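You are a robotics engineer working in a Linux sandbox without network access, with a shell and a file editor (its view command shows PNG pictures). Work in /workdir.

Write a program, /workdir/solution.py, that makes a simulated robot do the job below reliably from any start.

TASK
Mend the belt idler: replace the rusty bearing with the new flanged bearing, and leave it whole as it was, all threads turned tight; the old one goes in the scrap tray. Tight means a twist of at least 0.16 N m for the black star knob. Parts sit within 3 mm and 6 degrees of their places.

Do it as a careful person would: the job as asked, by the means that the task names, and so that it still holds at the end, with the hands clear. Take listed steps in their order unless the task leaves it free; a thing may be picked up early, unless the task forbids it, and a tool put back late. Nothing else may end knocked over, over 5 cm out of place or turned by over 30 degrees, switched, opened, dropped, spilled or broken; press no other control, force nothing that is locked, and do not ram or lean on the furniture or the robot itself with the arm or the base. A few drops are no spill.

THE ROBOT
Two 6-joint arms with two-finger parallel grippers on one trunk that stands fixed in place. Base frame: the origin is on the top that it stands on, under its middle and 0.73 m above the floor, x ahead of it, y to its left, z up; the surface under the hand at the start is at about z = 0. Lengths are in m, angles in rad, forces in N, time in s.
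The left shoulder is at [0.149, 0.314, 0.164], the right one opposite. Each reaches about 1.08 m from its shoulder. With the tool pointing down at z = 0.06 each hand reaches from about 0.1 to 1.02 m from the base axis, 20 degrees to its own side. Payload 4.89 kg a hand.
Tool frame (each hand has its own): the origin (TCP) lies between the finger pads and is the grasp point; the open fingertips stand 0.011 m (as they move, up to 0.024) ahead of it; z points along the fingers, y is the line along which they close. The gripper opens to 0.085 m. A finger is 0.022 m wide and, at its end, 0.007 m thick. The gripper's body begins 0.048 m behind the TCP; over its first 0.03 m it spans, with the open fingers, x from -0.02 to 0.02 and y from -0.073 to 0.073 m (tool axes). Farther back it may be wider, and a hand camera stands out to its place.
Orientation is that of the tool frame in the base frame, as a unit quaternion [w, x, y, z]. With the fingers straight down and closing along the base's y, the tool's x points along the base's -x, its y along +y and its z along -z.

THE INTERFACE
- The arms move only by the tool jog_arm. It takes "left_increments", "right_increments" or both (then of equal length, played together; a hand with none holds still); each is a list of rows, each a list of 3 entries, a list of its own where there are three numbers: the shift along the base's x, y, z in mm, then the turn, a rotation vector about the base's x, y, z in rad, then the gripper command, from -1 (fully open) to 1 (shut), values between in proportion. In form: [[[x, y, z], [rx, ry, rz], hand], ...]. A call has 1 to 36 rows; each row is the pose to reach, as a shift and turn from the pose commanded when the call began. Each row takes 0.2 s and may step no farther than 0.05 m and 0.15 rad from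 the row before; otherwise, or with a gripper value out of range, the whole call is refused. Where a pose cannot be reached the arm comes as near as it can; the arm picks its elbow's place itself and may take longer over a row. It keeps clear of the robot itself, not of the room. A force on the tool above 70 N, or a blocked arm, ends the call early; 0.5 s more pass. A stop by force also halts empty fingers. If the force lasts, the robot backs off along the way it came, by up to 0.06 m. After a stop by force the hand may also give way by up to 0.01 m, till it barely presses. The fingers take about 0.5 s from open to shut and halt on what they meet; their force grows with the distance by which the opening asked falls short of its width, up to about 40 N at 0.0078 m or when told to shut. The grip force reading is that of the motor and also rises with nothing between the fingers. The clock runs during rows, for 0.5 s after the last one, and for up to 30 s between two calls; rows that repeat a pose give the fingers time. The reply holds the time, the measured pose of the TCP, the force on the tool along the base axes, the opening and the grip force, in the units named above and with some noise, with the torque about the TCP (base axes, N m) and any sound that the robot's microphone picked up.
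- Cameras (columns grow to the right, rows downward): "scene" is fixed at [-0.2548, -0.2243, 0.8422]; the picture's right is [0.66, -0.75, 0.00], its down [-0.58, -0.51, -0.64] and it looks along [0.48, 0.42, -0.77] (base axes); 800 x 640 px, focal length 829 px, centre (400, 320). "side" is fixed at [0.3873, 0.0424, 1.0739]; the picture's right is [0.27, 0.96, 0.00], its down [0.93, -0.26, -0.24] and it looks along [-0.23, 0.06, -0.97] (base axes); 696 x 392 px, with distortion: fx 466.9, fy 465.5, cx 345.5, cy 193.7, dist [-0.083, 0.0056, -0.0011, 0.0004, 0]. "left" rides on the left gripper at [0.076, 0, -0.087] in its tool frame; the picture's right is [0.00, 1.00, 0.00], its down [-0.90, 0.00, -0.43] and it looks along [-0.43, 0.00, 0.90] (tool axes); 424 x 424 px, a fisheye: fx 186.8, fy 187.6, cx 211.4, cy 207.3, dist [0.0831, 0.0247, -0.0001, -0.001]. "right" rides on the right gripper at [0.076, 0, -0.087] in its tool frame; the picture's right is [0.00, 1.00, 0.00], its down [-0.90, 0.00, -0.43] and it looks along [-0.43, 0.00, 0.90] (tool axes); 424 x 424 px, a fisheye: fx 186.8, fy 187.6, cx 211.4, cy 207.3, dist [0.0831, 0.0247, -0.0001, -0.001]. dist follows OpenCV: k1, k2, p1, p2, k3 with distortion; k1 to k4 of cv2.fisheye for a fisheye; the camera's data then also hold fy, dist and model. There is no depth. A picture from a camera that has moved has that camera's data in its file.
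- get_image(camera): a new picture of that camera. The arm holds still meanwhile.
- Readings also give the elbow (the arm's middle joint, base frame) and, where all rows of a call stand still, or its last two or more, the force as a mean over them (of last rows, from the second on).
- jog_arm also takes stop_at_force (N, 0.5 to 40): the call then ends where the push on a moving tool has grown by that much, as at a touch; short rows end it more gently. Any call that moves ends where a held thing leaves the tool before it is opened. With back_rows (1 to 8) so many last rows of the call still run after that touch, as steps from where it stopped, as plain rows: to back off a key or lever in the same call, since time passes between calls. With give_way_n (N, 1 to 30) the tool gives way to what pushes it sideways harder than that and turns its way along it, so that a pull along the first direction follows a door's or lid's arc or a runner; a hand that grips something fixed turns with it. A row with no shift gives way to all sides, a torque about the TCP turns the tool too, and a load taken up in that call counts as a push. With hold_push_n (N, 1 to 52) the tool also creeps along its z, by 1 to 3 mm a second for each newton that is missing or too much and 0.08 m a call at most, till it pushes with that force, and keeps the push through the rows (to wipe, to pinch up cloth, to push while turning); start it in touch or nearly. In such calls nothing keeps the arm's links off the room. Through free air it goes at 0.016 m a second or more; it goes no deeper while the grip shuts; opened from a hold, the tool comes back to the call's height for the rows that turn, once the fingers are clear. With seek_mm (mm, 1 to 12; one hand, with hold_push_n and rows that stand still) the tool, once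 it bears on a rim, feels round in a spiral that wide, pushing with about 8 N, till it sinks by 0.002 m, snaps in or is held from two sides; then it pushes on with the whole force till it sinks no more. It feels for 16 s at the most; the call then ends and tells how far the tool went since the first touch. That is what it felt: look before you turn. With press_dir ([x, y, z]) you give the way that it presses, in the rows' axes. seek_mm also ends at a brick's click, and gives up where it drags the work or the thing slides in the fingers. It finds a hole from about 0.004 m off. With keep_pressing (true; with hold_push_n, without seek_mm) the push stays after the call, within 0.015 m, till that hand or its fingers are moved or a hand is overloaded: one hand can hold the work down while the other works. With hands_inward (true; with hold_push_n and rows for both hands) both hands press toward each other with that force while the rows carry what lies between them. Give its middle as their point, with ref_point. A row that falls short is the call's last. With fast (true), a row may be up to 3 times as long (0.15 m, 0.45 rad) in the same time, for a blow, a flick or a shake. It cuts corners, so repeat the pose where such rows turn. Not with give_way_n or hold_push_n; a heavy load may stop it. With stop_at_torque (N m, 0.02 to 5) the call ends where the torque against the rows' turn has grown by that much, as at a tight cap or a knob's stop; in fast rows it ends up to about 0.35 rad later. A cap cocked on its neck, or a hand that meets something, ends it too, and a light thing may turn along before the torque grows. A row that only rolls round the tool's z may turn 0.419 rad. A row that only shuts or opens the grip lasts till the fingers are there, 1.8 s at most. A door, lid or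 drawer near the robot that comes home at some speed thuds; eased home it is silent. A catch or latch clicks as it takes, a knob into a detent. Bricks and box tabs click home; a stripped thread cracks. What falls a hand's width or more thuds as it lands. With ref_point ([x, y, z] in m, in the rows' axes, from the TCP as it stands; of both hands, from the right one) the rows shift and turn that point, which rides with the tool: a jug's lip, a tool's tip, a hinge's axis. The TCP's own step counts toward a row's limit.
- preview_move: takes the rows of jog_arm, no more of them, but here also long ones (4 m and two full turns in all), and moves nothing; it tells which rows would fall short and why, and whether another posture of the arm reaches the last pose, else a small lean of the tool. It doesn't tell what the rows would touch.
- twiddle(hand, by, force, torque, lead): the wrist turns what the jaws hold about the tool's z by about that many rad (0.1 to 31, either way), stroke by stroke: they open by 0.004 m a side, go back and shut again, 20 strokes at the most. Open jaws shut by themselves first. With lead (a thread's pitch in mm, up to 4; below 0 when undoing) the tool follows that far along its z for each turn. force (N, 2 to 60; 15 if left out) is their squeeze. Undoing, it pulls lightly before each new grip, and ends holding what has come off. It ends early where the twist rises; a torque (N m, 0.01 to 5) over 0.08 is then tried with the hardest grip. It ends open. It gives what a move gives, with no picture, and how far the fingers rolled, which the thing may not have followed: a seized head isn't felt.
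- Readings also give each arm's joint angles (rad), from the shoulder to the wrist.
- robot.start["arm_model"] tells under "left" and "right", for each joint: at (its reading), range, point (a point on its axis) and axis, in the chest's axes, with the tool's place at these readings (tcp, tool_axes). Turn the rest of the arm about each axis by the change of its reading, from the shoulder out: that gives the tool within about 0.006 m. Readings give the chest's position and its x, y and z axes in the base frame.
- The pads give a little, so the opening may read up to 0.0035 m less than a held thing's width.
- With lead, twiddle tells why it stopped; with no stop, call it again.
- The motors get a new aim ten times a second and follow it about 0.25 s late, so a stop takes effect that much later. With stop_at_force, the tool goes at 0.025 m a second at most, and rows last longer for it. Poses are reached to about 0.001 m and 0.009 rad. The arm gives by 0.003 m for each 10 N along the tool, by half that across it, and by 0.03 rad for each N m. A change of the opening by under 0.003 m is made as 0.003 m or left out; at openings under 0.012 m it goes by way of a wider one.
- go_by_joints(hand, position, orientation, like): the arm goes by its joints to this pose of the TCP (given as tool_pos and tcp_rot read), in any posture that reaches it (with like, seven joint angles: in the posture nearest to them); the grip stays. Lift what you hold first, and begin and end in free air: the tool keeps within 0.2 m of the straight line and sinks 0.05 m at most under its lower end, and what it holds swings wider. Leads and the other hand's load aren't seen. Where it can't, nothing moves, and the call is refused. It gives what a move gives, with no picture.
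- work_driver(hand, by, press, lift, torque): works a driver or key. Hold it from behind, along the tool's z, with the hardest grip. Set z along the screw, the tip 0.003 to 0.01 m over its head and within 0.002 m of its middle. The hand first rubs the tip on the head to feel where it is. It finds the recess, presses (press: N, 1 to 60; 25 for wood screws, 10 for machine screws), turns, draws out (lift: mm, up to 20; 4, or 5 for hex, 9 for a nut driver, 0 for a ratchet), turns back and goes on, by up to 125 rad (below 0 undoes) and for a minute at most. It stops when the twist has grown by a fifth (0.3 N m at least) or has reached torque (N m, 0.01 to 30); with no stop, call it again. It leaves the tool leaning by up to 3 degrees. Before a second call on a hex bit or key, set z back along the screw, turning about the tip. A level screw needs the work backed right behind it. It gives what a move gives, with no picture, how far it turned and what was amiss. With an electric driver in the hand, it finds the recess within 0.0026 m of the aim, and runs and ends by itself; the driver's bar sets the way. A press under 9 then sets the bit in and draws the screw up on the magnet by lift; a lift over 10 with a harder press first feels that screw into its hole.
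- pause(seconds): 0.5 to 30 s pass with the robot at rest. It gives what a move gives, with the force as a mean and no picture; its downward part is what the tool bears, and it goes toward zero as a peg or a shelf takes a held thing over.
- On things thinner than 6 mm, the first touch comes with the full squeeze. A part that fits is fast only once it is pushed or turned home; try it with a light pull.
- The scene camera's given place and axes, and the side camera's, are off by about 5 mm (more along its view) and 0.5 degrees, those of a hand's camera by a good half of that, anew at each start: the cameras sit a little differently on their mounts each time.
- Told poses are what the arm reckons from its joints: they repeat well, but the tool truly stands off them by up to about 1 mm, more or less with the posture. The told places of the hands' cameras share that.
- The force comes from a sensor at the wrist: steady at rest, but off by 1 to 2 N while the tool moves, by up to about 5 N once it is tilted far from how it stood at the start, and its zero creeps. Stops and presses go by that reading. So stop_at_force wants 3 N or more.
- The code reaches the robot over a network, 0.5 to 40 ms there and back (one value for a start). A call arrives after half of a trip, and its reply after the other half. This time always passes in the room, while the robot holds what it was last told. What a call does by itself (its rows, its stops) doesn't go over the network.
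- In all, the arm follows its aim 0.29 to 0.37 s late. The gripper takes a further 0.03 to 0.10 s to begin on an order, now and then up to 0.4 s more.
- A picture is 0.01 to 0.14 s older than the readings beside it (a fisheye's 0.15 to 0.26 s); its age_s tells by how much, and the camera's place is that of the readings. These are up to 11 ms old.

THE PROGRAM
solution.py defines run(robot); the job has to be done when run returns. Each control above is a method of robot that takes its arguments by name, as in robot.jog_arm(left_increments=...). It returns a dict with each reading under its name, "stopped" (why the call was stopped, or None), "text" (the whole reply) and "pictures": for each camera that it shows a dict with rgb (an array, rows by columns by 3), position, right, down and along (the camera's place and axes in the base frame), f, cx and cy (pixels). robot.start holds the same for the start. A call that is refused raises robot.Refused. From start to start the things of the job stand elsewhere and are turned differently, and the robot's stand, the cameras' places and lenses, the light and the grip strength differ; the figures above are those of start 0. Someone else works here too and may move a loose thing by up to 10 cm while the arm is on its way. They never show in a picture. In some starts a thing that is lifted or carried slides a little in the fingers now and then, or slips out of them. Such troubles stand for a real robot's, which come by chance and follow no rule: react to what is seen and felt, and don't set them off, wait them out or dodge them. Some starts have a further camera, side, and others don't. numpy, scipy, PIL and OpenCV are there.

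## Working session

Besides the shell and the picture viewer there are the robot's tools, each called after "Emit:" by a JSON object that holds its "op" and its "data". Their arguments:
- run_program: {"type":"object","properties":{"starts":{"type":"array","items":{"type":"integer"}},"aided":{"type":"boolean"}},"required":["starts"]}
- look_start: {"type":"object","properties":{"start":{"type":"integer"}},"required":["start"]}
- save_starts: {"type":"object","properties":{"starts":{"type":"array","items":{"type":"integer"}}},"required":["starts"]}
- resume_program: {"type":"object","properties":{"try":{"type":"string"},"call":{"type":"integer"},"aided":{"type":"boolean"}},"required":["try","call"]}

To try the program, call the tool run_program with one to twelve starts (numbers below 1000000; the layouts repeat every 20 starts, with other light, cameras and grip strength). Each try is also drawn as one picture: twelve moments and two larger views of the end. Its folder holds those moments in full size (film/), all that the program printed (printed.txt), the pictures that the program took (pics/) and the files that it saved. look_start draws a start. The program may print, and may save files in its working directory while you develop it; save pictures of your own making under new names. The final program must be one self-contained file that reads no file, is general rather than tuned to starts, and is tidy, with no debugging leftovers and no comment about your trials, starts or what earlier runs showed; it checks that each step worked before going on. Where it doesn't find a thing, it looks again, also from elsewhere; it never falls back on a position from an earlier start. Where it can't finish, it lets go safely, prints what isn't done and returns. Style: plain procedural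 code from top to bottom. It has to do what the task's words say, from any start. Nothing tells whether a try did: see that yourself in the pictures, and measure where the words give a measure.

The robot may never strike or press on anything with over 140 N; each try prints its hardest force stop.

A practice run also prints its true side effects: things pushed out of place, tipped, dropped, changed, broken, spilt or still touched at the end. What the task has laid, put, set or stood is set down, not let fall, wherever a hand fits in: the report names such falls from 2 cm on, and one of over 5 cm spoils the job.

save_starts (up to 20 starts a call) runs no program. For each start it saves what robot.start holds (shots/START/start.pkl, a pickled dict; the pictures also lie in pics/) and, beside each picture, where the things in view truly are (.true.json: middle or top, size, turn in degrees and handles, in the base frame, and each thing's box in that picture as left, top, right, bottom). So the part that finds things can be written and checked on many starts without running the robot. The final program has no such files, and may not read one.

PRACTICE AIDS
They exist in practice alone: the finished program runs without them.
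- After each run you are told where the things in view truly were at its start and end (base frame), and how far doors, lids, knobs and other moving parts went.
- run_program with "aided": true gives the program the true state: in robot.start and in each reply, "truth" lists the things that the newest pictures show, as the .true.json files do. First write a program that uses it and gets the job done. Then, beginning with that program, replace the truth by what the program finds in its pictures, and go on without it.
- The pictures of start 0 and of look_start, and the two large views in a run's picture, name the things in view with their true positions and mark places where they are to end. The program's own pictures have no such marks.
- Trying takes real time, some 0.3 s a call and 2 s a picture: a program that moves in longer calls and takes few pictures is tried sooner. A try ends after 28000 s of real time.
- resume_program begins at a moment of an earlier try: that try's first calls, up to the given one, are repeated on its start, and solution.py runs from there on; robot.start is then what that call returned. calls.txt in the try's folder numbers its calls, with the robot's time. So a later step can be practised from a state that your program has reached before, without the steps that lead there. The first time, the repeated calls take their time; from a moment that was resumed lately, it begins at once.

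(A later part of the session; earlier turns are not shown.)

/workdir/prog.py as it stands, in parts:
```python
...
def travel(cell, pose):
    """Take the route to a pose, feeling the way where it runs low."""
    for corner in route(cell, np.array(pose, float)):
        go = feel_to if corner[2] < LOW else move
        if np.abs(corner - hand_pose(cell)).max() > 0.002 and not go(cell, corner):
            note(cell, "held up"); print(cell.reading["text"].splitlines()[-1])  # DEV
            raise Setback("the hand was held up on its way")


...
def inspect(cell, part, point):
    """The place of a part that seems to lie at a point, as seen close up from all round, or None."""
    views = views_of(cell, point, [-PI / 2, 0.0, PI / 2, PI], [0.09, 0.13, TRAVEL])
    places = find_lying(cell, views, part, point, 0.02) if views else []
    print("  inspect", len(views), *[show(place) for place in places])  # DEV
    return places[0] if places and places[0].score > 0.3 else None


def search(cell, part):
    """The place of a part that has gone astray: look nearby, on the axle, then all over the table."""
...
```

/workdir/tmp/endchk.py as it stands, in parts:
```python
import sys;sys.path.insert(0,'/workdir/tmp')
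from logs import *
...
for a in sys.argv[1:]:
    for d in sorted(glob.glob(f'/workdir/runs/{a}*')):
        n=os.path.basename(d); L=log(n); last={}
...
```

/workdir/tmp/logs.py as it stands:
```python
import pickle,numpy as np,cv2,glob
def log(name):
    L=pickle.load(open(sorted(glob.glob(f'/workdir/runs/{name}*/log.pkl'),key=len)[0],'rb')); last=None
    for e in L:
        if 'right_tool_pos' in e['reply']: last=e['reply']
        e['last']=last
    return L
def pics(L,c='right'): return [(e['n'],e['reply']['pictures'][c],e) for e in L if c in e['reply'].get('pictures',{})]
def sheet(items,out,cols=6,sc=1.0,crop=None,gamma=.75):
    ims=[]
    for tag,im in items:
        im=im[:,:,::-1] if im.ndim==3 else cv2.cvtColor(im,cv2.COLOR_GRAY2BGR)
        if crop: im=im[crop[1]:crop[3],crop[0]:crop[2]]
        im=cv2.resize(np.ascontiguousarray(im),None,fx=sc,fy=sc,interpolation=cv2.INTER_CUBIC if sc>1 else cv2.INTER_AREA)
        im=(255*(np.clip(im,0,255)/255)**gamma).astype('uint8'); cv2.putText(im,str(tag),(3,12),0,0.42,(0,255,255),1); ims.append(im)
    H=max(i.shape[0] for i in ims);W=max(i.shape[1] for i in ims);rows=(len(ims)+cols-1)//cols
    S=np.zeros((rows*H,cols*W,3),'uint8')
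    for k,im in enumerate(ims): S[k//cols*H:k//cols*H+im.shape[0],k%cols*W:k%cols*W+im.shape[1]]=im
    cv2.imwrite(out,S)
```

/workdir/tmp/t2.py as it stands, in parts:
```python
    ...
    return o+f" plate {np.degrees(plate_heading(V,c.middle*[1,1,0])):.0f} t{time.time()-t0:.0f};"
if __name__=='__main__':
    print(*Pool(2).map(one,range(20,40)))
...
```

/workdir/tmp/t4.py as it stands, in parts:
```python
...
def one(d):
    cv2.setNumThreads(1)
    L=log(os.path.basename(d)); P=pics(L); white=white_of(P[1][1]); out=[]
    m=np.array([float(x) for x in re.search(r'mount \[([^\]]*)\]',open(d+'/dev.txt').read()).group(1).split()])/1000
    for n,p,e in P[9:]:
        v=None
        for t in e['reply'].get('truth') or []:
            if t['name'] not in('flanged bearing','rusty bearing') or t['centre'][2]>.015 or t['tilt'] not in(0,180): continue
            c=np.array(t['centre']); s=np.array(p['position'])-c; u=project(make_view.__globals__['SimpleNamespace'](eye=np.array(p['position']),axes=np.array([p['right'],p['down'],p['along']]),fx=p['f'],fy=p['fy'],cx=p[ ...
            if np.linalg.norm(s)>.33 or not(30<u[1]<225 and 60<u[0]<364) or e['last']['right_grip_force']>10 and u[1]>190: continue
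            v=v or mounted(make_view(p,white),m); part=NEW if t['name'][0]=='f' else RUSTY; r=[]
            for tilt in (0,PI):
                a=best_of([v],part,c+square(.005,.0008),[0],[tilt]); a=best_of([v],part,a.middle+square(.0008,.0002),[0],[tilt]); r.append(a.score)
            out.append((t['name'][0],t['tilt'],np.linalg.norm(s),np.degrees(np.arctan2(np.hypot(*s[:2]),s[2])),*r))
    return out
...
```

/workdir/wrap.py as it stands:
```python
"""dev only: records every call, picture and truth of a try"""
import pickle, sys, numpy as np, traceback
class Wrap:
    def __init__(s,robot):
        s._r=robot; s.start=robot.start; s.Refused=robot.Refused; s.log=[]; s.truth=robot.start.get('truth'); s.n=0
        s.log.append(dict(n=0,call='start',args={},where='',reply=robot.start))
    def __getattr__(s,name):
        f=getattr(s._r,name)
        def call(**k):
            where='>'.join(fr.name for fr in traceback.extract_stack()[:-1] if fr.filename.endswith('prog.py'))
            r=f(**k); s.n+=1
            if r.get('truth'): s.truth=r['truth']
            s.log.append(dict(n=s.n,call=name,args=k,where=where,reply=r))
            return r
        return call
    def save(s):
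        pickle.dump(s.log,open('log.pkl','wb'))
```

View /workdir/runs/017_start116/film.png

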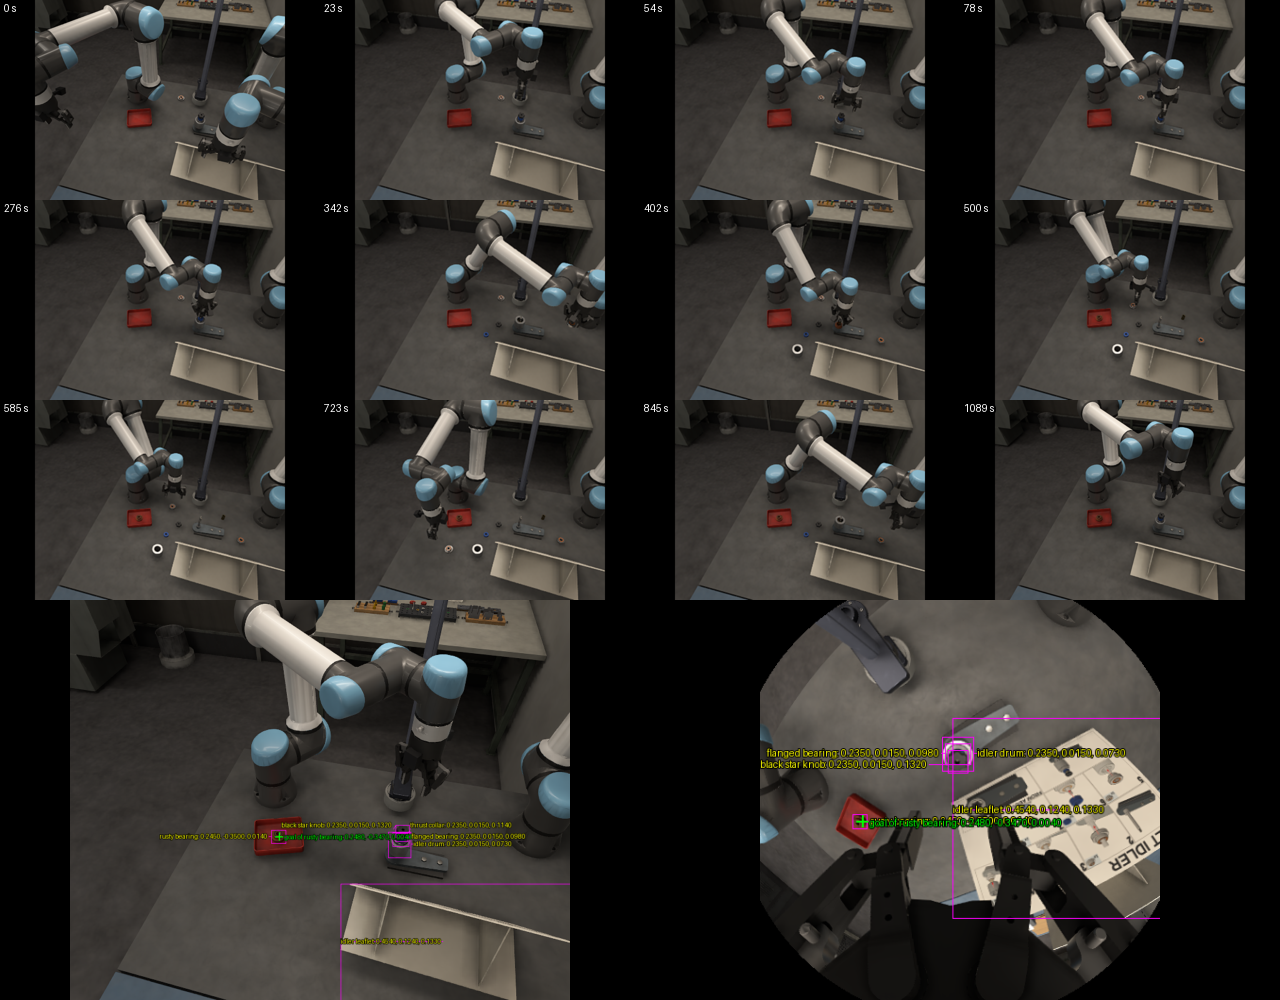

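```bash
cd /workdir && python - <<'E'
import sys;sys.path.insert(0,'tmp')
from logs import *
L=log('017_start117')
for e in L:
    if e['call']=='twiddle': print(e['n'],e['args'],e['reply']['text'].splitlines()[-2:],e['reply']['right_wrist_torque'])
print(L[-1]['n'])
E
tail -12 runs/017_start117/calls.txt | cut -c1-150
cat > solution.py <<'E'
import numpy as np
def run(robot):
    r=robot.start
    print(r['right_tool_pos'],r['right_finger_gap'],r['right_wrist_torque'])
    r=robot.jog_arm(right_increments=[[[0,0,0],[0,0,0],1]]*4)
    print('grip',r['right_finger_gap'],r['right_wrist_torque'])
    for k in range(14):
        r=robot.jog_arm(right_increments=[[[0,0,0],[0,0,0.012],1]]*3)
        print(k,r['right_joint angles'][6],r['right_wrist_torque'],[t['yaw'] for t in r.get('truth',[]) if 'knob' in t['name']])
E
```

```text
41 {'hand': 'right', 'by': -31, 'force': 30, 'lead': -1.25} ['fingers rolled: -14.678', 'strokes: 7'] [0.01, 0.05, -0.02]
42 {'hand': 'right', 'by': -31, 'force': 30, 'lead': -1.25} ['fingers rolled: -12.566', 'strokes: 5'] [0.07, 0.0, 0.02]
43 {'hand': 'right', 'by': -31, 'force': 30, 'lead': -1.25} ['strokes: 5', 'stopped: it has come off its thread and is still held'] [0.03, 0.02, 0.0]
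277 {'hand': 'right', 'by': 31, 'force': 30, 'lead': 1.25, 'torque': 0.35} ['fingers rolled: 17.279', 'strokes: 7'] [-0.01, 0.07, -0.01]
278 {'hand': 'right', 'by': 31, 'force': 30, 'lead': 1.25, 'torque': 0.35} ['fingers rolled: 15.708', 'strokes: 6'] [-0.04, 0.08, 0.0]
279 {'hand': 'right', 'by': 31, 'force': 30, 'lead': 1.25, 'torque': 0.35} ['strokes: 3', 'stopped: the twist at the wrist rose to the torque asked for'] [0.0, 0.08, 0.0]
286
275 659.9 s jog_arm
276 661.2 s jog_arm
277 726.4 s twiddle
278 790.0 s twiddle
279 815.4 s twiddle
280 816.6 s jog_arm
281 818.3 s jog_arm
282 818.4 s preview_move
283 819.6 s jog_arm
284 819.7 s get_image
285 822.0 s jog_arm
286 822.1 s get_image
```

Emit:
{"op": "resume_program", "data": {"try": "017_start117", "call": 279, "aided": true}}

```text
start 117: the program ran to its end; ended at 835 s after 15 calls; force stops 0; side effects: idler knob is still touched; picture: runs/018_start117/film.png
truly, at the start (base frame, m): flanged bearing middle [0.169, -0.093, 0.01], turned 56.0 degrees; idler drum middle [0.235, 0.115, 0.073], turned -90.0 degrees; flanged bearing middle [0.235, 0.115, 0.098], turned -90.0 degrees; thrust collar middle [0.235, 0.115, 0.114], turned -90.0 degrees; black star knob middle [0.235, 0.115, 0.132], turned -90.0 degrees; rusty bearing middle [0.235, 0.115, 0.048], turned -90.0 degrees; scrap tray top [0.325, -0.227, 0.004], turned -114.0 degrees; idler leaflet middle [0.561, 0.219, 0.133], turned -95.0 degrees; scrap tray middle [0.325, -0.227, 0.015], turned -114.0 degrees
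truly, at the end (base frame, m): flanged bearing middle [0.235, 0.115, 0.048], turned 58.0 degrees; idler drum middle [0.235, 0.115, 0.073], turned -89.0 degrees; flanged bearing middle [0.235, 0.115, 0.098], turned -90.0 degrees; thrust collar middle [0.235, 0.115, 0.114], turned -90.0 degrees; black star knob middle [0.235, 0.115, 0.132], turned -39.0 degrees; rusty bearing middle [0.325, -0.234, 0.014], turned -60.0 degrees; scrap tray top [0.325, -0.227, 0.004], turned -114.0 degrees; idler leaflet middle [0.561, 0.219, 0.133], turned -95.0 degrees; scrap tray middle [0.325, -0.227, 0.015], turned -114.0 degrees
[0.2357, 0.1149, 0.1501] 0.0452 [0.0, 0.08, 0.0]
grip 0.0304 [0.02, 0.06, 0.04]
0 0.799 [-0.02, 0.08, -0.14] [-46.0]
1 0.791 [-0.03, 0.08, -0.18] [-46.0]
2 0.78 [0.02, 0.14, -0.26] [-45.0]
3 0.77 [-0.04, 0.06, -0.26] [-45.0]
4 0.759 [-0.06, 0.08, -0.24] [-44.0]
5 0.749 [-0.04, 0.13, -0.26] [-44.0]
6 0.733 [-0.04, 0.09, -0.29] [-43.0]
7 0.724 [-0.12, 0.06, -0.28] [-43.0]
8 0.707 [-0.06, 0.03, -0.27] [-42.0]
9 0.698 [-0.04, 0.07, -0.27] [-41.0]
10 0.688 [-0.06, 0.05, -0.27] [-41.0]
11 0.677 [-0.04, 0.11, -0.27] [-40.0]
12 0.661 [-0.05, 0.13, -0.25] [-39.0]
13 0.651 [-0.05, 0.09, -0.18] [-39.0]
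```

```bash
cd /workdir && python - <<'E'
import sys;sys.path.insert(0,'tmp')
from logs import *
import collections,re
c=collections.Counter()
for d in glob.glob('runs/01[67]*'):
    for e in log(d.split('/')[-1]):
        for l in e['reply'].get('text','').splitlines():
            if 'sound' in l or 'heard' in l: c[re.sub(r'[\d.]+','N',l)[:80]+' | '+'>'.join(e['where'].split('>')[2:4])]+=1
for k,v in c.most_common(): print(v,k)
E
cat > dev_stress.py <<'E'
"""dev only: the hand lets parts fall at random, to exercise the recovery"""
import sys; sys.path.insert(0,'/workdir')
import wrap, importlib.util, shutil, contextlib, io, random, inspect, numpy as np
P=0.55
class Dropper(wrap.Wrap):
    def __init__(s,robot):
        super().__init__(robot); s.rng=random.Random(str(robot.start['right_tool_pos'])+str(robot.start['pictures']['scene']['position'])); s.plan={}
    def jog_arm(s,**k):
        jog=wrap.Wrap.__getattr__(s,'jog_arm')
        fr={f.function:f.frame for f in inspect.stack(0)}
        if 'bring' in fr and 'move' in fr and 'right_increments' in k and 'stop_at_force' not in k:
            v=fr['bring'].f_locals; cell=v['cell']; key=(v['part'].name,v['put'].__name__); rows=k['right_increments']
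            if key not in s.plan: s.plan[key]=s.rng.choice([0,1,1,1,2]) if s.rng.random()<P else -1
            if cell.hold is not None and cell.grip==1 and len(rows)>=4 and s.plan[key]>=0 and 'let_go' not in fr and 'screw_on' not in fr or (cell.hold is not None and 'over_axle' in fr and len(rows)>=4 and s.plan[key]>=0):
                s.plan[key]-=1
                if s.plan[key]<0:
                    n=s.rng.randrange(1,len(rows)-2); g=float(1-2*(cell.hold.width+.014)/.085)
                    new=rows[:n]+[[a,b,g] for a,b,_ in rows[n:n+2]]+[[*rows[n+1][:2],g]]*2+[[*rows[n+1][:2],1.0]]*5
                    r=jog(right_increments=new[:36]); r['stopped']='stopped in row 1 (right hand): the held thing left the tool'
                    print('FORCED drop of',key,np.round(r['right_tool_pos'],3),'#',s.n); return r
        return jog(**k)
def run(robot):
    shutil.copy('/workdir/prog.py','prog.py')
    spec=importlib.util.spec_from_file_location('prog','prog.py'); prog=importlib.util.module_from_spec(spec); spec.loader.exec_module(prog)
    w=Dropper(robot); out=io.StringIO()
    try:
        with contextlib.redirect_stdout(out): prog.run(w)
    finally:
        w.save(); open('dev.txt','w').write(out.getvalue())
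        print('forced',out.getvalue().count('FORCED'),'setbacks',out.getvalue().count('trying again'))
        for l in out.getvalue().splitlines():
            if l.startswith(('Not fin','The idler','Not done','!')): print(l[:110])
E
cp dev_stress.py solution.py
```

```text
1 heard: thud | put_aside>set_down
1 heard: thud | slide_on>over_axle
```

Emit:
{"op": "run_program", "data": {"starts": [120,121,124,126,127,128,130,131,135,136,138,139], "aided": true}}

```text
start 120: the program ran to its end; ended at 783 s after 420 calls; force stops 0; side effects: none; picture: runs/019_start120/film.png
truly, at the start (base frame, m): flanged bearing middle [0.112, 0.167, 0.01], turned 8.0 degrees; idler drum middle [0.235, 0.115, 0.073], turned -90.0 degrees; flanged bearing middle [0.235, 0.115, 0.098], turned -90.0 degrees; thrust collar middle [0.235, 0.115, 0.114], turned -90.0 degrees; black star knob middle [0.235, 0.115, 0.132], turned -90.0 degrees; rusty bearing middle [0.235, 0.115, 0.048], turned -90.0 degrees; scrap tray top [0.159, -0.082, 0.004], turned 158.0 degrees; idler leaflet middle [0.541, 0.063, 0.133], turned -100.0 degrees
truly, at the end (base frame, m): flanged bearing middle [0.112, 0.167, 0.01], turned 8.0 degrees; idler drum middle [0.235, 0.115, 0.073], turned -90.0 degrees; flanged bearing middle [0.235, 0.115, 0.098], turned -90.0 degrees; thrust collar middle [0.235, 0.115, 0.114], turned -90.0 degrees; black star knob middle [0.421, -0.252, 0.015], turned 74.0 degrees; rusty bearing middle [0.235, 0.115, 0.048], turned -90.0 degrees; scrap tray top [0.159, -0.082, 0.004], turned 158.0 degrees
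forced 1 setbacks 2
Not finished: the star knob cannot be found. Still to do: take off the star knob; take off the thrust collar;

start 121: the program ran to its end; ended at 2409 s after 1423 calls; force stops 0; side effects: idler bearing old was dropped, not set down; idler roller was dropped, not set down; idler bearing top was dropped, not set down; picture: runs/019_start121/film.png
truly, at the start (base frame, m): flanged bearing middle [0.188, -0.117, 0.01], turned 76.0 degrees; idler drum middle [0.185, 0.015, 0.073], turned -90.0 degrees; flanged bearing middle [0.185, 0.015, 0.098], turned -90.0 degrees; thrust collar middle [0.185, 0.015, 0.114], turned -90.0 degrees; black star knob middle [0.185, 0.015, 0.132], turned -90.0 degrees; rusty bearing middle [0.185, 0.015, 0.048], turned -90.0 degrees; scrap tray top [0.353, -0.188, 0.004], turned -122.0 degrees; idler leaflet middle [0.49, 0.145, 0.133], turned -89.0 degrees; carton leaflet middle [0.786, 0.185, 0.133], turned 90.0 degrees
truly, at the end (base frame, m): flanged bearing middle [0.185, 0.015, 0.048], turned 76.0 degrees; idler drum middle [0.185, 0.015, 0.073], turned 101.0 degrees; flanged bearing middle [0.185, 0.015, 0.098], turned -168.0 degrees; thrust collar middle [0.185, 0.015, 0.114], turned -51.0 degrees; black star knob middle [0.565, -0.215, 0.015], turned -136.0 degrees; rusty bearing middle [0.357, -0.192, 0.014], turned -14.0 degrees; scrap tray top [0.353, -0.189, 0.004], turned -122.0 degrees; idler leaflet middle [0.49, 0.145, 0.133], turned -89.0 degrees
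forced 7 setbacks 20
Not finished: the star knob cannot be found. Still to do: screw the star knob tight.

start 124: the program crashed; ended at 1409 s after 783 calls; force stops 0; side effects: idler bearing old was dropped, not set down; picture: runs/019_start124/film.png
truly, at the start (base frame, m): flanged bearing middle [0.224, 0.248, 0.01], turned -19.0 degrees; idler drum middle [0.135, 0.115, 0.073], turned -90.0 degrees; flanged bearing middle [0.135, 0.115, 0.098], turned -90.0 degrees; thrust collar middle [0.135, 0.115, 0.114], turned -90.0 degrees; black star knob middle [0.135, 0.115, 0.132], turned -90.0 degrees; scrap tray top [0.177, -0.113, 0.004], turned -66.0 degrees; idler leaflet middle [0.443, 0.165, 0.133], turned -90.0 degrees; carton leaflet middle [0.736, 0.285, 0.133], turned 90.0 degrees; label feeder middle [0.889, -0.055, 0.038], turned 90.0 degrees; shipping label middle [0.915, -0.055, 0.075], turned 90.0 degrees
truly, at the end (base frame, m): flanged bearing middle [0.135, 0.115, 0.048], turned -29.0 degrees; brass spacer middle [0.135, 0.115, 0.073], turned 116.0 degrees; idler drum middle [0.135, 0.115, 0.073], turned -90.0 degrees; flanged bearing middle [0.49, -0.001, 0.013], turned 163.0 degrees; thrust collar middle [0.259, 0.02, 0.006], turned -90.0 degrees; black star knob middle [0.26, 0.12, 0.012], turned 30.0 degrees; rusty bearing middle [0.174, -0.114, 0.014], turned -177.0 degrees; scrap tray top [0.177, -0.113, 0.004], turned -66.0 degrees; idler leaflet middle [0.443, 0.166, 0.133], turned -90.0 degrees; scrap tray middle [0.177, -0.113, 0.015], turned -66.0 degrees
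forced 4 setbacks 9
Traceback (most recent call last):
  File "solution.py", line 27, in run
    with contextlib.redirect_stdout(out): prog.run(w)
                                          ~~~~~~~~^^^
  File "/workdir/runs/019_start124/prog.py", line 1087, in run
    bring(cell, part, put)
    ~~~~~^^^^^^^^^^^^^^^^^
  File "/workdir/runs/019_start124/prog.py", line 1037, in bring
    take(cell, part)
    ~~~~^^^^^^^^^^^^
  File "/workdir/runs/019_start124/prog.py", line 857, in take
    cell.ruled_out += [place.middle] * (place.score < 0.45)
                      ~~~~~~~~~~~~~~~^~~~~~~~~~~~~~~~~~~~~~
TypeError: can't multiply sequence by non-int of type 'numpy.bool'

start 126: the program ran to its end; ended at 924 s after 518 calls; force stops 0; side effects: none; picture: runs/019_start126/film.png
truly, at the start (base frame, m): flanged bearing middle [0.293, -0.066, 0.01], turned -62.0 degrees; idler drum middle [0.285, 0.065, 0.073], turned -90.0 degrees; flanged bearing middle [0.285, 0.065, 0.098], turned -90.0 degrees; thrust collar middle [0.285, 0.065, 0.114], turned -90.0 degrees; black star knob middle [0.285, 0.065, 0.132], turned -90.0 degrees; rusty bearing middle [0.285, 0.065, 0.048], turned -90.0 degrees; scrap tray top [0.157, -0.08, 0.004], turned 167.0 degrees; idler leaflet middle [0.582, 0.097, 0.133], turned -106.0 degrees
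truly, at the end (base frame, m): 
forced 2 setbacks 5
Not finished: the spacer cannot be found. Still to do: take off the spacer; put the rusty bearing in the scrap

start 127: the program ran to its end; ended at 1211 s after 713 calls; force stops 0; side effects: idler roller on the floor; idler bearing new was dropped, not set down; idler collar was dropped, not set down; idler roller was dropped, not set down; picture: runs/019_start127/film.png
truly, at the start (base frame, m): flanged bearing middle [0.182, -0.067, 0.01], turned 128.0 degrees; idler drum middle [0.235, 0.115, 0.073], turned -90.0 degrees; flanged bearing middle [0.235, 0.115, 0.098], turned -90.0 degrees; thrust collar middle [0.235, 0.115, 0.114], turned -90.0 degrees; black star knob middle [0.235, 0.115, 0.132], turned -90.0 degrees; rusty bearing middle [0.235, 0.115, 0.048], turned -90.0 degrees; scrap tray top [0.279, -0.197, 0.004], turned -95.0 degrees; idler leaflet middle [0.494, 0.248, 0.133], turned -103.0 degrees; scrap tray middle [0.279, -0.197, 0.015], turned -95.0 degrees
truly, at the end (base frame, m): flanged bearing middle [0.235, 0.115, 0.048], turned 137.0 degrees; brass spacer middle [0.235, 0.115, 0.073], turned 15.0 degrees; idler drum middle [-0.147, -1.529, -0.701], turned 109.0 degrees; flanged bearing middle [0.44, -0.1, 0.01], turned -90.0 degrees; thrust collar middle [0.3, 0.34, 0.006], turned -102.0 degrees; black star knob middle [0.12, 0.18, 0.012], turned 30.0 degrees; rusty bearing middle [0.283, -0.201, 0.014], turned -11.0 degrees; scrap tray top [0.279, -0.197, 0.004], turned -95.0 degrees; scrap tray middle [0.279, -0.197, 0.015], turned -95.0 degrees
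forced 4 setbacks 8
Not finished: the drum cannot be found. Still to do: fit the drum; fit the upper bearing; fit the thrust colla

start 128: the program ran to its end; ended at 582 s after 295 calls; force stops 0; side effects: none; picture: runs/019_start128/film.png
truly, at the start (base frame, m): flanged bearing middle [0.329, 0.008, 0.01], turned -84.0 degrees; idler drum middle [0.235, 0.115, 0.073], turned -90.0 degrees; flanged bearing middle [0.235, 0.115, 0.098], turned -90.0 degrees; thrust collar middle [0.235, 0.115, 0.114], turned -90.0 degrees; black star knob middle [0.235, 0.115, 0.132], turned -90.0 degrees; scrap tray top [0.388, -0.209, 0.004], turned -114.0 degrees; idler leaflet middle [0.572, 0.251, 0.133], turned -82.0 degrees; scrap tray middle [0.388, -0.209, 0.015], turned -114.0 degrees
truly, at the end (base frame, m): 
forced 2 setbacks 3
Not finished: the spacer cannot be found. Still to do: take off the spacer; put the rusty bearing in the scrap

start 130: the program crashed; ended at 1235 s after 673 calls; force stops 0; side effects: none; picture: runs/019_start130/film.png
truly, at the start (base frame, m): flanged bearing middle [0.317, 0.139, 0.01], turned 127.0 degrees; idler drum middle [0.185, 0.065, 0.073], turned -90.0 degrees; flanged bearing middle [0.185, 0.065, 0.098], turned -90.0 degrees; thrust collar middle [0.185, 0.065, 0.114], turned -90.0 degrees; black star knob middle [0.185, 0.065, 0.132], turned -90.0 degrees; rusty bearing middle [0.185, 0.065, 0.048], turned -90.0 degrees; scrap tray top [0.219, -0.121, 0.004], turned -56.0 degrees; idler leaflet middle [0.487, 0.018, 0.133], turned -92.0 degrees; carton leaflet middle [0.786, 0.235, 0.133], turned 90.0 degrees
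truly, at the end (base frame, m): 
forced 4 setbacks 8
Traceback (most recent call last):
  File "solution.py", line 27, in run
    with contextlib.redirect_stdout(out): prog.run(w)
                                          ~~~~~~~~^^^
  File "/workdir/runs/019_start130/prog.py", line 1087, in run
    bring(cell, part, put)
    ~~~~~^^^^^^^^^^^^^^^^^
  File "/workdir/runs/019_start130/prog.py", line 1037, in bring
    take(cell, part)
    ~~~~^^^^^^^^^^^^
  File "/workdir/runs/019_start130/prog.py", line 857, in take
    cell.ruled_out += [place.middle] * (place.score < 0.45)
                      ~~~~~~~~~~~~~~~^~~~~~~~~~~~~~~~~~~~~~
TypeError: can't multiply sequence by non-int of type 'numpy.bool'

start 131: the program ran to its end; ended at 1831 s after 1342 calls; force stops 0; side effects: idler bearing new was dropped, not set down; idler bearing top was dropped, not set down; idler bearing old was dropped, not set down; picture: runs/019_start131/film.png
truly, at the start (base frame, m): flanged bearing middle [0.369, 0.041, 0.01], turned -19.0 degrees; idler drum middle [0.285, 0.065, 0.073], turned -90.0 degrees; flanged bearing middle [0.285, 0.065, 0.098], turned -90.0 degrees; thrust collar middle [0.285, 0.065, 0.114], turned -90.0 degrees; black star knob middle [0.285, 0.065, 0.132], turned -90.0 degrees; rusty bearing middle [0.285, 0.065, 0.048], turned -90.0 degrees; scrap tray top [0.17, -0.104, 0.004], turned -77.0 degrees; idler leaflet middle [0.594, 0.04, 0.133], turned -93.0 degrees; carton leaflet middle [0.886, 0.235, 0.133], turned 90.0 degrees
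truly, at the end (base frame, m): flanged bearing middle [0.285, 0.065, 0.048], turned 29.0 degrees; idler drum middle [0.38, -0.14, 0.025], turned -90.0 degrees; flanged bearing middle [0.435, -0.345, 0.022], turned -95.0 degrees; thrust collar middle [0.4, 0.14, 0.006], turned -90.0 degrees; black star knob middle [0.299, -0.06, 0.012], turned 29.0 degrees; rusty bearing middle [0.168, -0.108, 0.014], turned -146.0 degrees; scrap tray top [0.165, -0.107, 0.004], turned -74.0 degrees; scrap tray middle [0.165, -0.107, 0.015], turned -74.0 degrees
forced 6 setbacks 12
Not finished: the spacer cannot be found. Still to do: fit the spacer; fit the drum; fit the upper bearing; fi

start 135: the program crashed; ended at 1502 s after 888 calls; force stops 0; side effects: idler bearing new was dropped, not set down; idler collar was dropped, not set down; idler bearing top was dropped, not set down; picture: runs/019_start135/film.png
truly, at the start (base frame, m): flanged bearing middle [0.342, 0.111, 0.01], turned -141.0 degrees; idler drum middle [0.235, 0.115, 0.073], turned -90.0 degrees; flanged bearing middle [0.235, 0.115, 0.098], turned -90.0 degrees; thrust collar middle [0.235, 0.115, 0.114], turned -90.0 degrees; black star knob middle [0.235, 0.115, 0.132], turned -90.0 degrees; scrap tray top [0.166, -0.193, 0.004], turned -114.0 degrees; idler leaflet middle [0.543, 0.086, 0.133], turned -106.0 degrees
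truly, at the end (base frame, m): flanged bearing middle [0.235, 0.115, 0.048], turned -62.0 degrees; idler drum middle [0.235, 0.115, 0.073], turned -90.0 degrees; flanged bearing middle [0.235, 0.115, 0.098], turned 151.0 degrees; thrust collar middle [0.319, -0.006, 0.006], turned -32.0 degrees; black star knob middle [0.24, 0.0, 0.012], turned -45.0 degrees; rusty bearing middle [0.162, -0.2, 0.014], turned -30.0 degrees; scrap tray top [0.166, -0.193, 0.004], turned -114.0 degrees; scrap tray middle [0.166, -0.193, 0.015], turned -114.0 degrees; idler leaflet middle [0.549, 0.085, 0.133], turned -107.0 degrees
forced 6 setbacks 13
Traceback (most recent call last):
  File "solution.py", line 27, in run
    with contextlib.redirect_stdout(out): prog.run(w)
                                          ~~~~~~~~^^^
  File "/workdir/runs/019_start135/prog.py", line 1087, in run
    bring(cell, part, put)
    ~~~~~^^^^^^^^^^^^^^^^^
  File "/workdir/runs/019_start135/prog.py", line 1037, in bring
    take(cell, part)
    ~~~~^^^^^^^^^^^^
  File "/workdir/runs/019_start135/prog.py", line 857, in take
    cell.ruled_out += [place.middle] * (place.score < 0.45)
                      ~~~~~~~~~~~~~~~^~~~~~~~~~~~~~~~~~~~~~
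TypeError: can't multiply sequence by non-int of type 'numpy.bool'

start 136: the program ran to its end; ended at 1472 s after 868 calls; force stops 1, the hardest at 70 N; side effects: idler scrap tipped; picture: runs/019_start136/film.png
truly, at the start (base frame, m): flanged bearing middle [0.016, -0.123, 0.01], turned 57.0 degrees; idler drum middle [0.235, 0.015, 0.073], turned -90.0 degrees; flanged bearing middle [0.235, 0.015, 0.098], turned -90.0 degrees; thrust collar middle [0.235, 0.015, 0.114], turned -90.0 degrees; black star knob middle [0.235, 0.015, 0.132], turned -90.0 degrees; rusty bearing middle [0.235, 0.015, 0.048], turned -90.0 degrees; scrap tray top [0.248, -0.347, 0.004], turned -71.0 degrees; idler leaflet middle [0.454, 0.124, 0.133], turned -93.0 degrees
truly, at the end (base frame, m): flanged bearing middle [0.235, 0.015, 0.048], turned 57.0 degrees; idler drum middle [0.235, 0.015, 0.073], turned 172.0 degrees; flanged bearing middle [0.235, 0.015, 0.098], turned -34.0 degrees; thrust collar middle [0.235, 0.015, 0.114], turned -88.0 degrees; black star knob middle [0.205, -0.318, 0.014], turned -101.0 degrees; rusty bearing middle [0.186, -0.109, 0.027], turned -172.0 degrees; scrap tray top [0.211, -0.054, 0.058], turned 33.0 degrees; scrap tray middle [0.217, -0.063, 0.062], turned 33.0 degrees
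forced 4 setbacks 23
Not finished: the star knob cannot be brought to its place. Still to do: screw the star knob tight.

start 138: the program crashed; ended at 960 s after 521 calls; force stops 2, the hardest at 243 N; side effects: idler collar was dropped, not set down; idler bearing top was dropped, not set down; idler roller was dropped, not set down; pressed on the robot itself with the arm or base; pressed on idler bench with the arm or base; picture: runs/019_start138/film.png
truly, at the start (base frame, m): flanged bearing middle [0.12, 0.148, 0.01], turned 115.0 degrees; idler drum middle [0.235, 0.115, 0.073], turned -90.0 degrees; flanged bearing middle [0.235, 0.115, 0.098], turned -90.0 degrees; thrust collar middle [0.235, 0.115, 0.114], turned -90.0 degrees; black star knob middle [0.235, 0.115, 0.132], turned -90.0 degrees; rusty bearing middle [0.235, 0.115, 0.048], turned -90.0 degrees; scrap tray top [0.148, -0.046, 0.004], turned 7.0 degrees; idler leaflet middle [0.511, 0.035, 0.133], turned -103.0 degrees
truly, at the end (base frame, m): flanged bearing middle [0.235, 0.115, 0.048], turned 118.0 degrees; idler drum middle [0.235, 0.115, 0.073], turned -29.0 degrees; flanged bearing middle [0.586, 0.359, 0.022], turned -84.0 degrees; thrust collar middle [0.289, 0.352, 0.006], turned -71.0 degrees; black star knob middle [0.299, 0.0, 0.012], turned 30.0 degrees; rusty bearing middle [0.144, -0.047, 0.014], turned -45.0 degrees; scrap tray top [0.148, -0.046, 0.004], turned 7.0 degrees; carton leaflet middle [0.836, 0.285, 0.133], turned 90.0 degrees; idler leaflet middle [0.542, 0.006, 0.133], turned -113.0 degrees
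forced 5 setbacks 9
Not finished: row 1 steps farther than a row can; nothing moved. Still to do: fit the upper bearing; fit the t
Traceback (most recent call last):
  File "solution.py", line 27, in run
    with contextlib.redirect_stdout(out): prog.run(w)
                                          ~~~~~~~~^^^
  File "/workdir/runs/019_start138/prog.py", line 1092, in run
    withdraw(cell, part)
    ~~~~~~~~^^^^^^^^^^^^
  File "/workdir/runs/019_start138/prog.py", line 1058, in withdraw
    move(cell, at_height(hand_pose(cell), 0.33))
    ~~~~^^^^^^^^^^^^^^^^^^^^^^^^^^^^^^^^^^^^^^^^
  File "/workdir/runs/019_start138/prog.py", line 508, in move
    cell.reading = cell.robot.jog_arm(right_increments=rows, **options)
                   ~~~~~~~~~~~~~~~~~~^^^^^^^^^^^^^^^^^^^^^^^^^^^^^^^^^^
  File "solution.py", line 21, in jog_arm
    return jog(**k)
  File "/workdir/wrap.py", line 11, in call
    r=f(**k); s.n+=1
Refused: row 1 steps farther than a row can; nothing moved

start 139: the program ran to its end; ended at 1048 s after 623 calls; force stops 0; side effects: none; picture: runs/019_start139/film.png
truly, at the start (base frame, m): flanged bearing middle [0.239, 0.035, 0.01], turned 138.0 degrees; idler drum middle [0.135, 0.065, 0.073], turned -90.0 degrees; flanged bearing middle [0.135, 0.065, 0.098], turned -90.0 degrees; thrust collar middle [0.135, 0.065, 0.114], turned -90.0 degrees; black star knob middle [0.135, 0.065, 0.132], turned -90.0 degrees; rusty bearing middle [0.135, 0.065, 0.048], turned -90.0 degrees; scrap tray top [0.218, -0.167, 0.004], turned -81.0 degrees; idler leaflet middle [0.455, 0.159, 0.133], turned -85.0 degrees; carton leaflet middle [0.736, 0.235, 0.133], turned 90.0 degrees
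truly, at the end (base frame, m): flanged bearing middle [0.239, 0.035, 0.01], turned 138.0 degrees; brass spacer middle [0.135, 0.065, 0.073], turned -90.0 degrees; idler drum middle [0.499, -0.083, 0.025], turned -63.0 degrees; flanged bearing middle [0.518, -0.201, 0.01], turned -138.0 degrees; thrust collar middle [0.26, 0.24, 0.006], turned -90.0 degrees; black star knob middle [0.261, 0.14, 0.012], turned 29.0 degrees; rusty bearing middle [0.135, 0.065, 0.048], turned -90.0 degrees; scrap tray top [0.218, -0.167, 0.004], turned -81.0 degrees; idler leaflet middle [0.455, 0.159, 0.133], turned -85.0 degrees; carton leaflet middle [0.736, 0.235, 0.133], turned 90.0 degrees
forced 2 setbacks 4
Not finished: the drum cannot be found. Still to do: take off the drum; take off the spacer; put the rusty bea
```

```bash
cd /workdir; cat > tmp/drop.py <<'E'
"""per forced drop: where the part came to lie, and what followed"""
import sys;sys.path.insert(0,'/workdir/tmp')
from logs import *
import os,re
TN={'star knob':'black star knob','thrust collar':'thrust collar','upper bearing':'flanged bearing','new bearing':'flanged bearing','drum':'idler drum','spacer':'brass spacer','rusty bearing':'rusty bearing'}
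def lay(L,n0,part,n1):
    out=[]
    for e in L[n0+2:n1]:
        ts=[t for t in e['reply'].get('truth') or [] if t['name']==TN[part] and 'centre' in t]
        if ts and e['call']=='get_image':
            s=' '.join(f"{t['centre']}t{t['tilt']}" for t in ts)
            if not out or out[-1][1]!=s: out.append((e['n'],s))
    return out
if __name__=='__main__':
  for a in sys.argv[1:]:
    for d in sorted(glob.glob(f'/workdir/runs/{a}*')):
        n=os.path.basename(d); L=log(n); T=open(d+'/dev.txt').read().splitlines(); print('==',n)
        idx=[i for i,l in enumerate(T) if l.startswith('FORCED')]+[len(T)]
        for i,j in zip(idx,idx[1:]):
            part=re.search(r"\('([^']+)'",T[i]).group(1); n0=int(T[i].split('#')[1]); n1=int(T[j].split('#')[1]) if j<len(T) else len(L)
            ly=lay(L,n0,part,n1); sb=[l[9:-15] for l in T[i:j] if l.startswith('Setback')]
            sb=[s for s in sb if 'slipped' not in s and s!='the hand was held up on its way' ]
            print(T[i][15:].replace("'",''),'->',*[f'#{a} {b}' for a,b in ly[:2]],'| stands',sum('  stand ' in l for l in T[i:j]),'regrips',sum('regrip' in l for l in T[i:j]),len(sb) and (len(sb),sb[0][-28:]),'FAIL' if j==len(T) and 'mended' not in T[-1] else '')
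E
python tmp/drop.py 019 | cut -c1-260
```

```text
== 019_start120
(star knob, put_aside) [0.36 0.12 0.11] # 51 -> #54 [0.362, 0.336, 0.012]t180 #192 [0.421, -0.252, 0.015]t90 | stands 22 regrips 1 0 FAIL
== 019_start121
(star knob, put_aside) [0.272 0.019 0.2  ] # 50 -> #53 [0.312, 0.252, 0.014]t55 #158 [0.561, -0.22, 0.012]t0 | stands 3 regrips 1 0 
(upper bearing, put_aside) [0.24 0.26 0.2 ] # 216 -> #219 [0.188, -0.117, 0.01]t0 [0.236, 0.207, 0.01]t180 #269 [0.188, -0.117, 0.01]t0 [0.3, 0.36, 0.01]t180 | stands 1 regrips 0 0 
(spacer, put_aside) [ 0.245 -0.061  0.2  ] # 299 -> #302 [0.234, -0.046, 0.01]t90 #460 [0.441, -0.46, 0.015]t0 | stands 4 regrips 4 (3, 'er is not free to be gripped') 
(rusty bearing, put_in_tray) [ 0.352 -0.19   0.11 ] # 496 -> #499 [0.358, -0.191, 0.014]t0 #546 [0.356, -0.192, 0.075]t0 | stands 1 regrips 0 0 
(drum, slide_on) [ 0.224 -0.027  0.2  ] # 609 -> #612 [0.193, -0.194, 0.029]t89 #774 [0.48, -0.379, 0.025]t0 | stands 4 regrips 1 0 
(upper bearing, slide_on) [0.203 0.068 0.2  ] # 831 -> #834 [0.185, 0.015, 0.048]t0 [0.357, 0.053, 0.01]t180 #925 [0.185, 0.015, 0.048]t0 [0.184, 0.015, 0.159]t180 | stands 3 regrips 0 (1, 't collar is not where it was') 
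(star knob, screw_on) [0.185 0.015 0.2  ] # 1005 -> #1008 [0.395, -0.197, 0.016]t180 #1202 [0.565, -0.215, 0.015]t90 | stands 24 regrips 2 (2, 'b is not between the fingers') FAIL
== 019_start124
(spacer, put_aside) [0.192 0.012 0.2  ] # 126 -> #129 [0.168, 0.033, 0.01]t90 #177 [0.441, -0.321, 0.015]t0 | stands 1 regrips 1 0 
(rusty bearing, put_in_tray) [ 0.173 -0.086  0.2  ] # 213 -> #216 [0.204, -0.14, 0.014]t180 #262 [0.174, -0.115, 0.07]t180 | stands 1 regrips 1 0 
(spacer, slide_on) [ 0.287 -0.102  0.2  ] # 331 -> #334 [0.311, -0.152, 0.01]t90 #389 [0.441, -0.32, 0.009]t90 | stands 2 regrips 3 (1, ' bearing is not where it was') 
(upper bearing, slide_on) [ 0.471 -0.184  0.2  ] # 536 -> #539 [0.135, 0.115, 0.048]t0 [0.49, -0.001, 0.013]t0 | stands 6 regrips 1 0 FAIL
== 019_start126
(star knob, put_aside) [0.16  0.14  0.201] # 50 -> #53 [0.09, 0.234, 0.012]t180 #121 [0.391, -0.221, 0.015]t90 | stands 4 regrips 1 0 
(spacer, put_aside) [ 0.293 -0.047  0.2  ] # 339 -> | stands 17 regrips 1 0 FAIL
== 019_start127
(thrust collar, put_aside) [ 0.273 -0.014  0.2  ] # 67 -> #70 [0.258, 0.036, 0.006]t0 #114 [0.3, 0.34, 0.006]t0 | stands 1 regrips 0 0 
(rusty bearing, put_in_tray) [0.238 0.119 0.2  ] # 183 -> #185 [0.235, 0.115, 0.048]t0 #216 [0.283, -0.202, 0.075]t1 | stands 2 regrips 0 (1, ' bearing is not where it was') 
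(new bearing, slide_on) [0.237 0.089 0.2  ] # 275 -> #278 [0.272, -0.021, 0.01]t0 [0.44, -0.1, 0.01]t180 #327 [0.236, 0.115, 0.158]t0 [0.44, -0.1, 0.01]t180 | stands 1 regrips 0 0 
(drum, slide_on) [0.28  0.044 0.2  ] # 372 -> #375 [-0.215, -0.81, -0.688]t85 #381 [-0.147, -1.529, -0.701]t89 | stands 16 regrips 0 0 FAIL
== 019_start128
(thrust collar, put_aside) [0.235 0.114 0.2  ] # 68 -> #70 [0.235, 0.115, 0.114]t0 #132 [0.36, 0.12, 0.006]t0 | stands 1 regrips 0 0 
(spacer, put_aside) [0.12 0.16 0.2 ] # 183 -> | stands 16 regrips 0 0 FAIL
== 019_start130
(star knob, put_aside) [0.301 0.04  0.2  ] # 50 -> #53 [0.307, 0.0, 0.014]t55 #106 [0.36, 0.38, 0.014]t55 | stands 1 regrips 1 0 
(upper bearing, put_aside) [ 0.296 -0.133  0.2  ] # 164 -> #167 [0.317, 0.139, 0.01]t0 [0.285, -0.065, 0.01]t180 | stands 1 regrips 0 0 
(spacer, put_aside) [0.08  0.18  0.133] # 250 -> | stands 1 regrips 0 0 
(drum, slide_on) [ 0.237 -0.038  0.201] # 412 -> | stands 9 regrips 1 0 FAIL
== 019_start131
(upper bearing, put_aside) [0.16 0.14 0.11] # 89 -> #92 [0.369, 0.041, 0.01]t0 [0.21, 0.107, 0.01]t0 #186 [0.369, 0.041, 0.01]t0 [0.435, -0.345, 0.022]t90 | stands 3 regrips 1 0 
(drum, put_aside) [0.284 0.065 0.2  ] # 276 -> #278 [0.285, 0.065, 0.073]t0 #345 [0.38, -0.14, 0.025]t0 | stands 1 regrips 0 0 
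(spacer, put_aside) [0.4  0.24 0.2 ] # 358 -> #361 [0.388, 0.221, 0.015]t0 #413 [0.279, 0.3, 0.015]t0 | stands 1 regrips 0 0 
(rusty bearing, put_in_tray) [ 0.23  -0.008  0.2  ] # 426 -> #429 [0.235, -0.045, 0.01]t0 #476 [0.168, -0.108, 0.072]t0 | stands 1 regrips 1 0 
(new bearing, slide_on) [0.289 0.067 0.2  ] # 521 -> #524 [0.487, 0.056, 0.01]t180 [0.435, -0.345, 0.022]t90 #832 [0.6, -0.298, 0.022]t90 [0.435, -0.345, 0.022]t90 | stands 7 regrips 2 (1, 'g is not between the fingers') 
(spacer, slide_on) [0.282 0.212 0.199] # 1051 -> #1060 [0.163, 0.271, 0.01]t90 #1152 [0.519, 0.4, 0.015]t180 | stands 17 regrips 1 0 FAIL
== 019_start135
(thrust collar, put_aside) [0.12  0.18  0.133] # 69 -> #72 [0.086, 0.211, 0.006]t0 #120 [0.366, 0.222, 0.015]t0 | stands 2 regrips 0 0 
(upper bearing, put_aside) [0.292 0.24  0.2  ] # 185 -> #188 [0.342, 0.111, 0.01]t0 [0.36, 0.222, 0.01]t180 #240 [0.342, 0.111, 0.01]t0 [0.34, -0.181, 0.01]t180 | stands 1 regrips 0 0 
(drum, put_aside) [0.235 0.114 0.2  ] # 250 -> #252 [0.235, 0.115, 0.073]t0 #340 [0.46, -0.22, 0.025]t0 | stands 1 regrips 0 0 
(spacer, put_aside) [0.34  0.021 0.2  ] # 353 -> #356 [0.298, 0.052, 0.015]t0 #402 [0.439, 0.36, 0.015]t0 | stands 1 regrips 0 0 
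(new bearing, slide_on) [0.238 0.116 0.2  ] # 437 -> #440 [0.444, 0.236, 0.01]t0 [0.34, -0.181, 0.01]t180 #760 [0.235, 0.115, 0.157]t0 [0.34, -0.181, 0.01]t180 | stands 7 regrips 0 (1, 'g is not between the fingers') 
(thrust collar, slide_on) [ 0.301 -0.08   0.185] # 843 -> #845 [0.297, -0.093, 0.006]t0 | stands 1 regrips 0 0 FAIL
== 019_start136
(star knob, put_aside) [ 0.24  -0.099  0.2  ] # 49 -> #52 [0.193, -0.269, 0.012]t180 #161 [0.4, -0.218, 0.012]t180 | stands 3 regrips 1 0 
(upper bearing, put_aside) [0.26  0.259 0.11 ] # 220 -> #223 [0.016, -0.123, 0.01]t0 [0.253, 0.238, 0.01]t180 #274 [0.016, -0.123, 0.01]t0 [0.501, -0.181, 0.01]t180 | stands 1 regrips 0 0 
(drum, put_aside) [ 0.334 -0.165  0.2  ] # 287 -> #290 [0.25, -0.064, 0.029]t91 #328 [0.258, -0.066, 0.029]t89 | stands 2 regrips 2 (1, 'the tray is not where it was') 
(spacer, slide_on) [ 0.321 -0.16   0.116] # 484 -> #637 [0.235, 0.015, 0.073]t0 | stands 3 regrips 3 0 FAIL
== 019_start138
(thrust collar, put_aside) [0.361 0.2   0.11 ] # 70 -> #73 [0.362, 0.199, 0.006]t0 #125 [0.3, 0.34, 0.006]t0 | stands 1 regrips 0 0 
(upper bearing, put_aside) [0.403 0.337 0.2  ] # 138 -> #141 [0.12, 0.148, 0.01]t0 [0.371, 0.324, 0.01]t180 | stands 1 regrips 0 0 
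(drum, put_aside) [ 0.38 -0.26  0.2 ] # 204 -> | stands 1 regrips 0 0 
(spacer, put_aside) [ 0.292 -0.073  0.2  ] # 270 -> | stands 1 regrips 0 0 
(upper bearing, slide_on) [0.339 0.1   0.186] # 443 -> #445 [0.235, 0.115, 0.048]t0 [0.326, 0.164, 0.01]t0 #498 [0.235, 0.115, 0.048]t0 [0.58, 0.38, 0.021]t90 | stands 3 regrips 1 0 FAIL
== 019_start139
(upper bearing, put_aside) [ 0.36 -0.16  0.11] # 88 -> #91 [0.239, 0.035, 0.01]t0 [0.354, -0.169, 0.018]t127 #142 [0.239, 0.035, 0.01]t0 [0.518, -0.201, 0.01]t180 | stands 1 regrips 1 0 
(drum, put_aside) [ 0.312 -0.164  0.2  ] # 182 -> #185 [0.499, -0.083, 0.025]t180 | stands 16 regrips 0 0 FAIL
```

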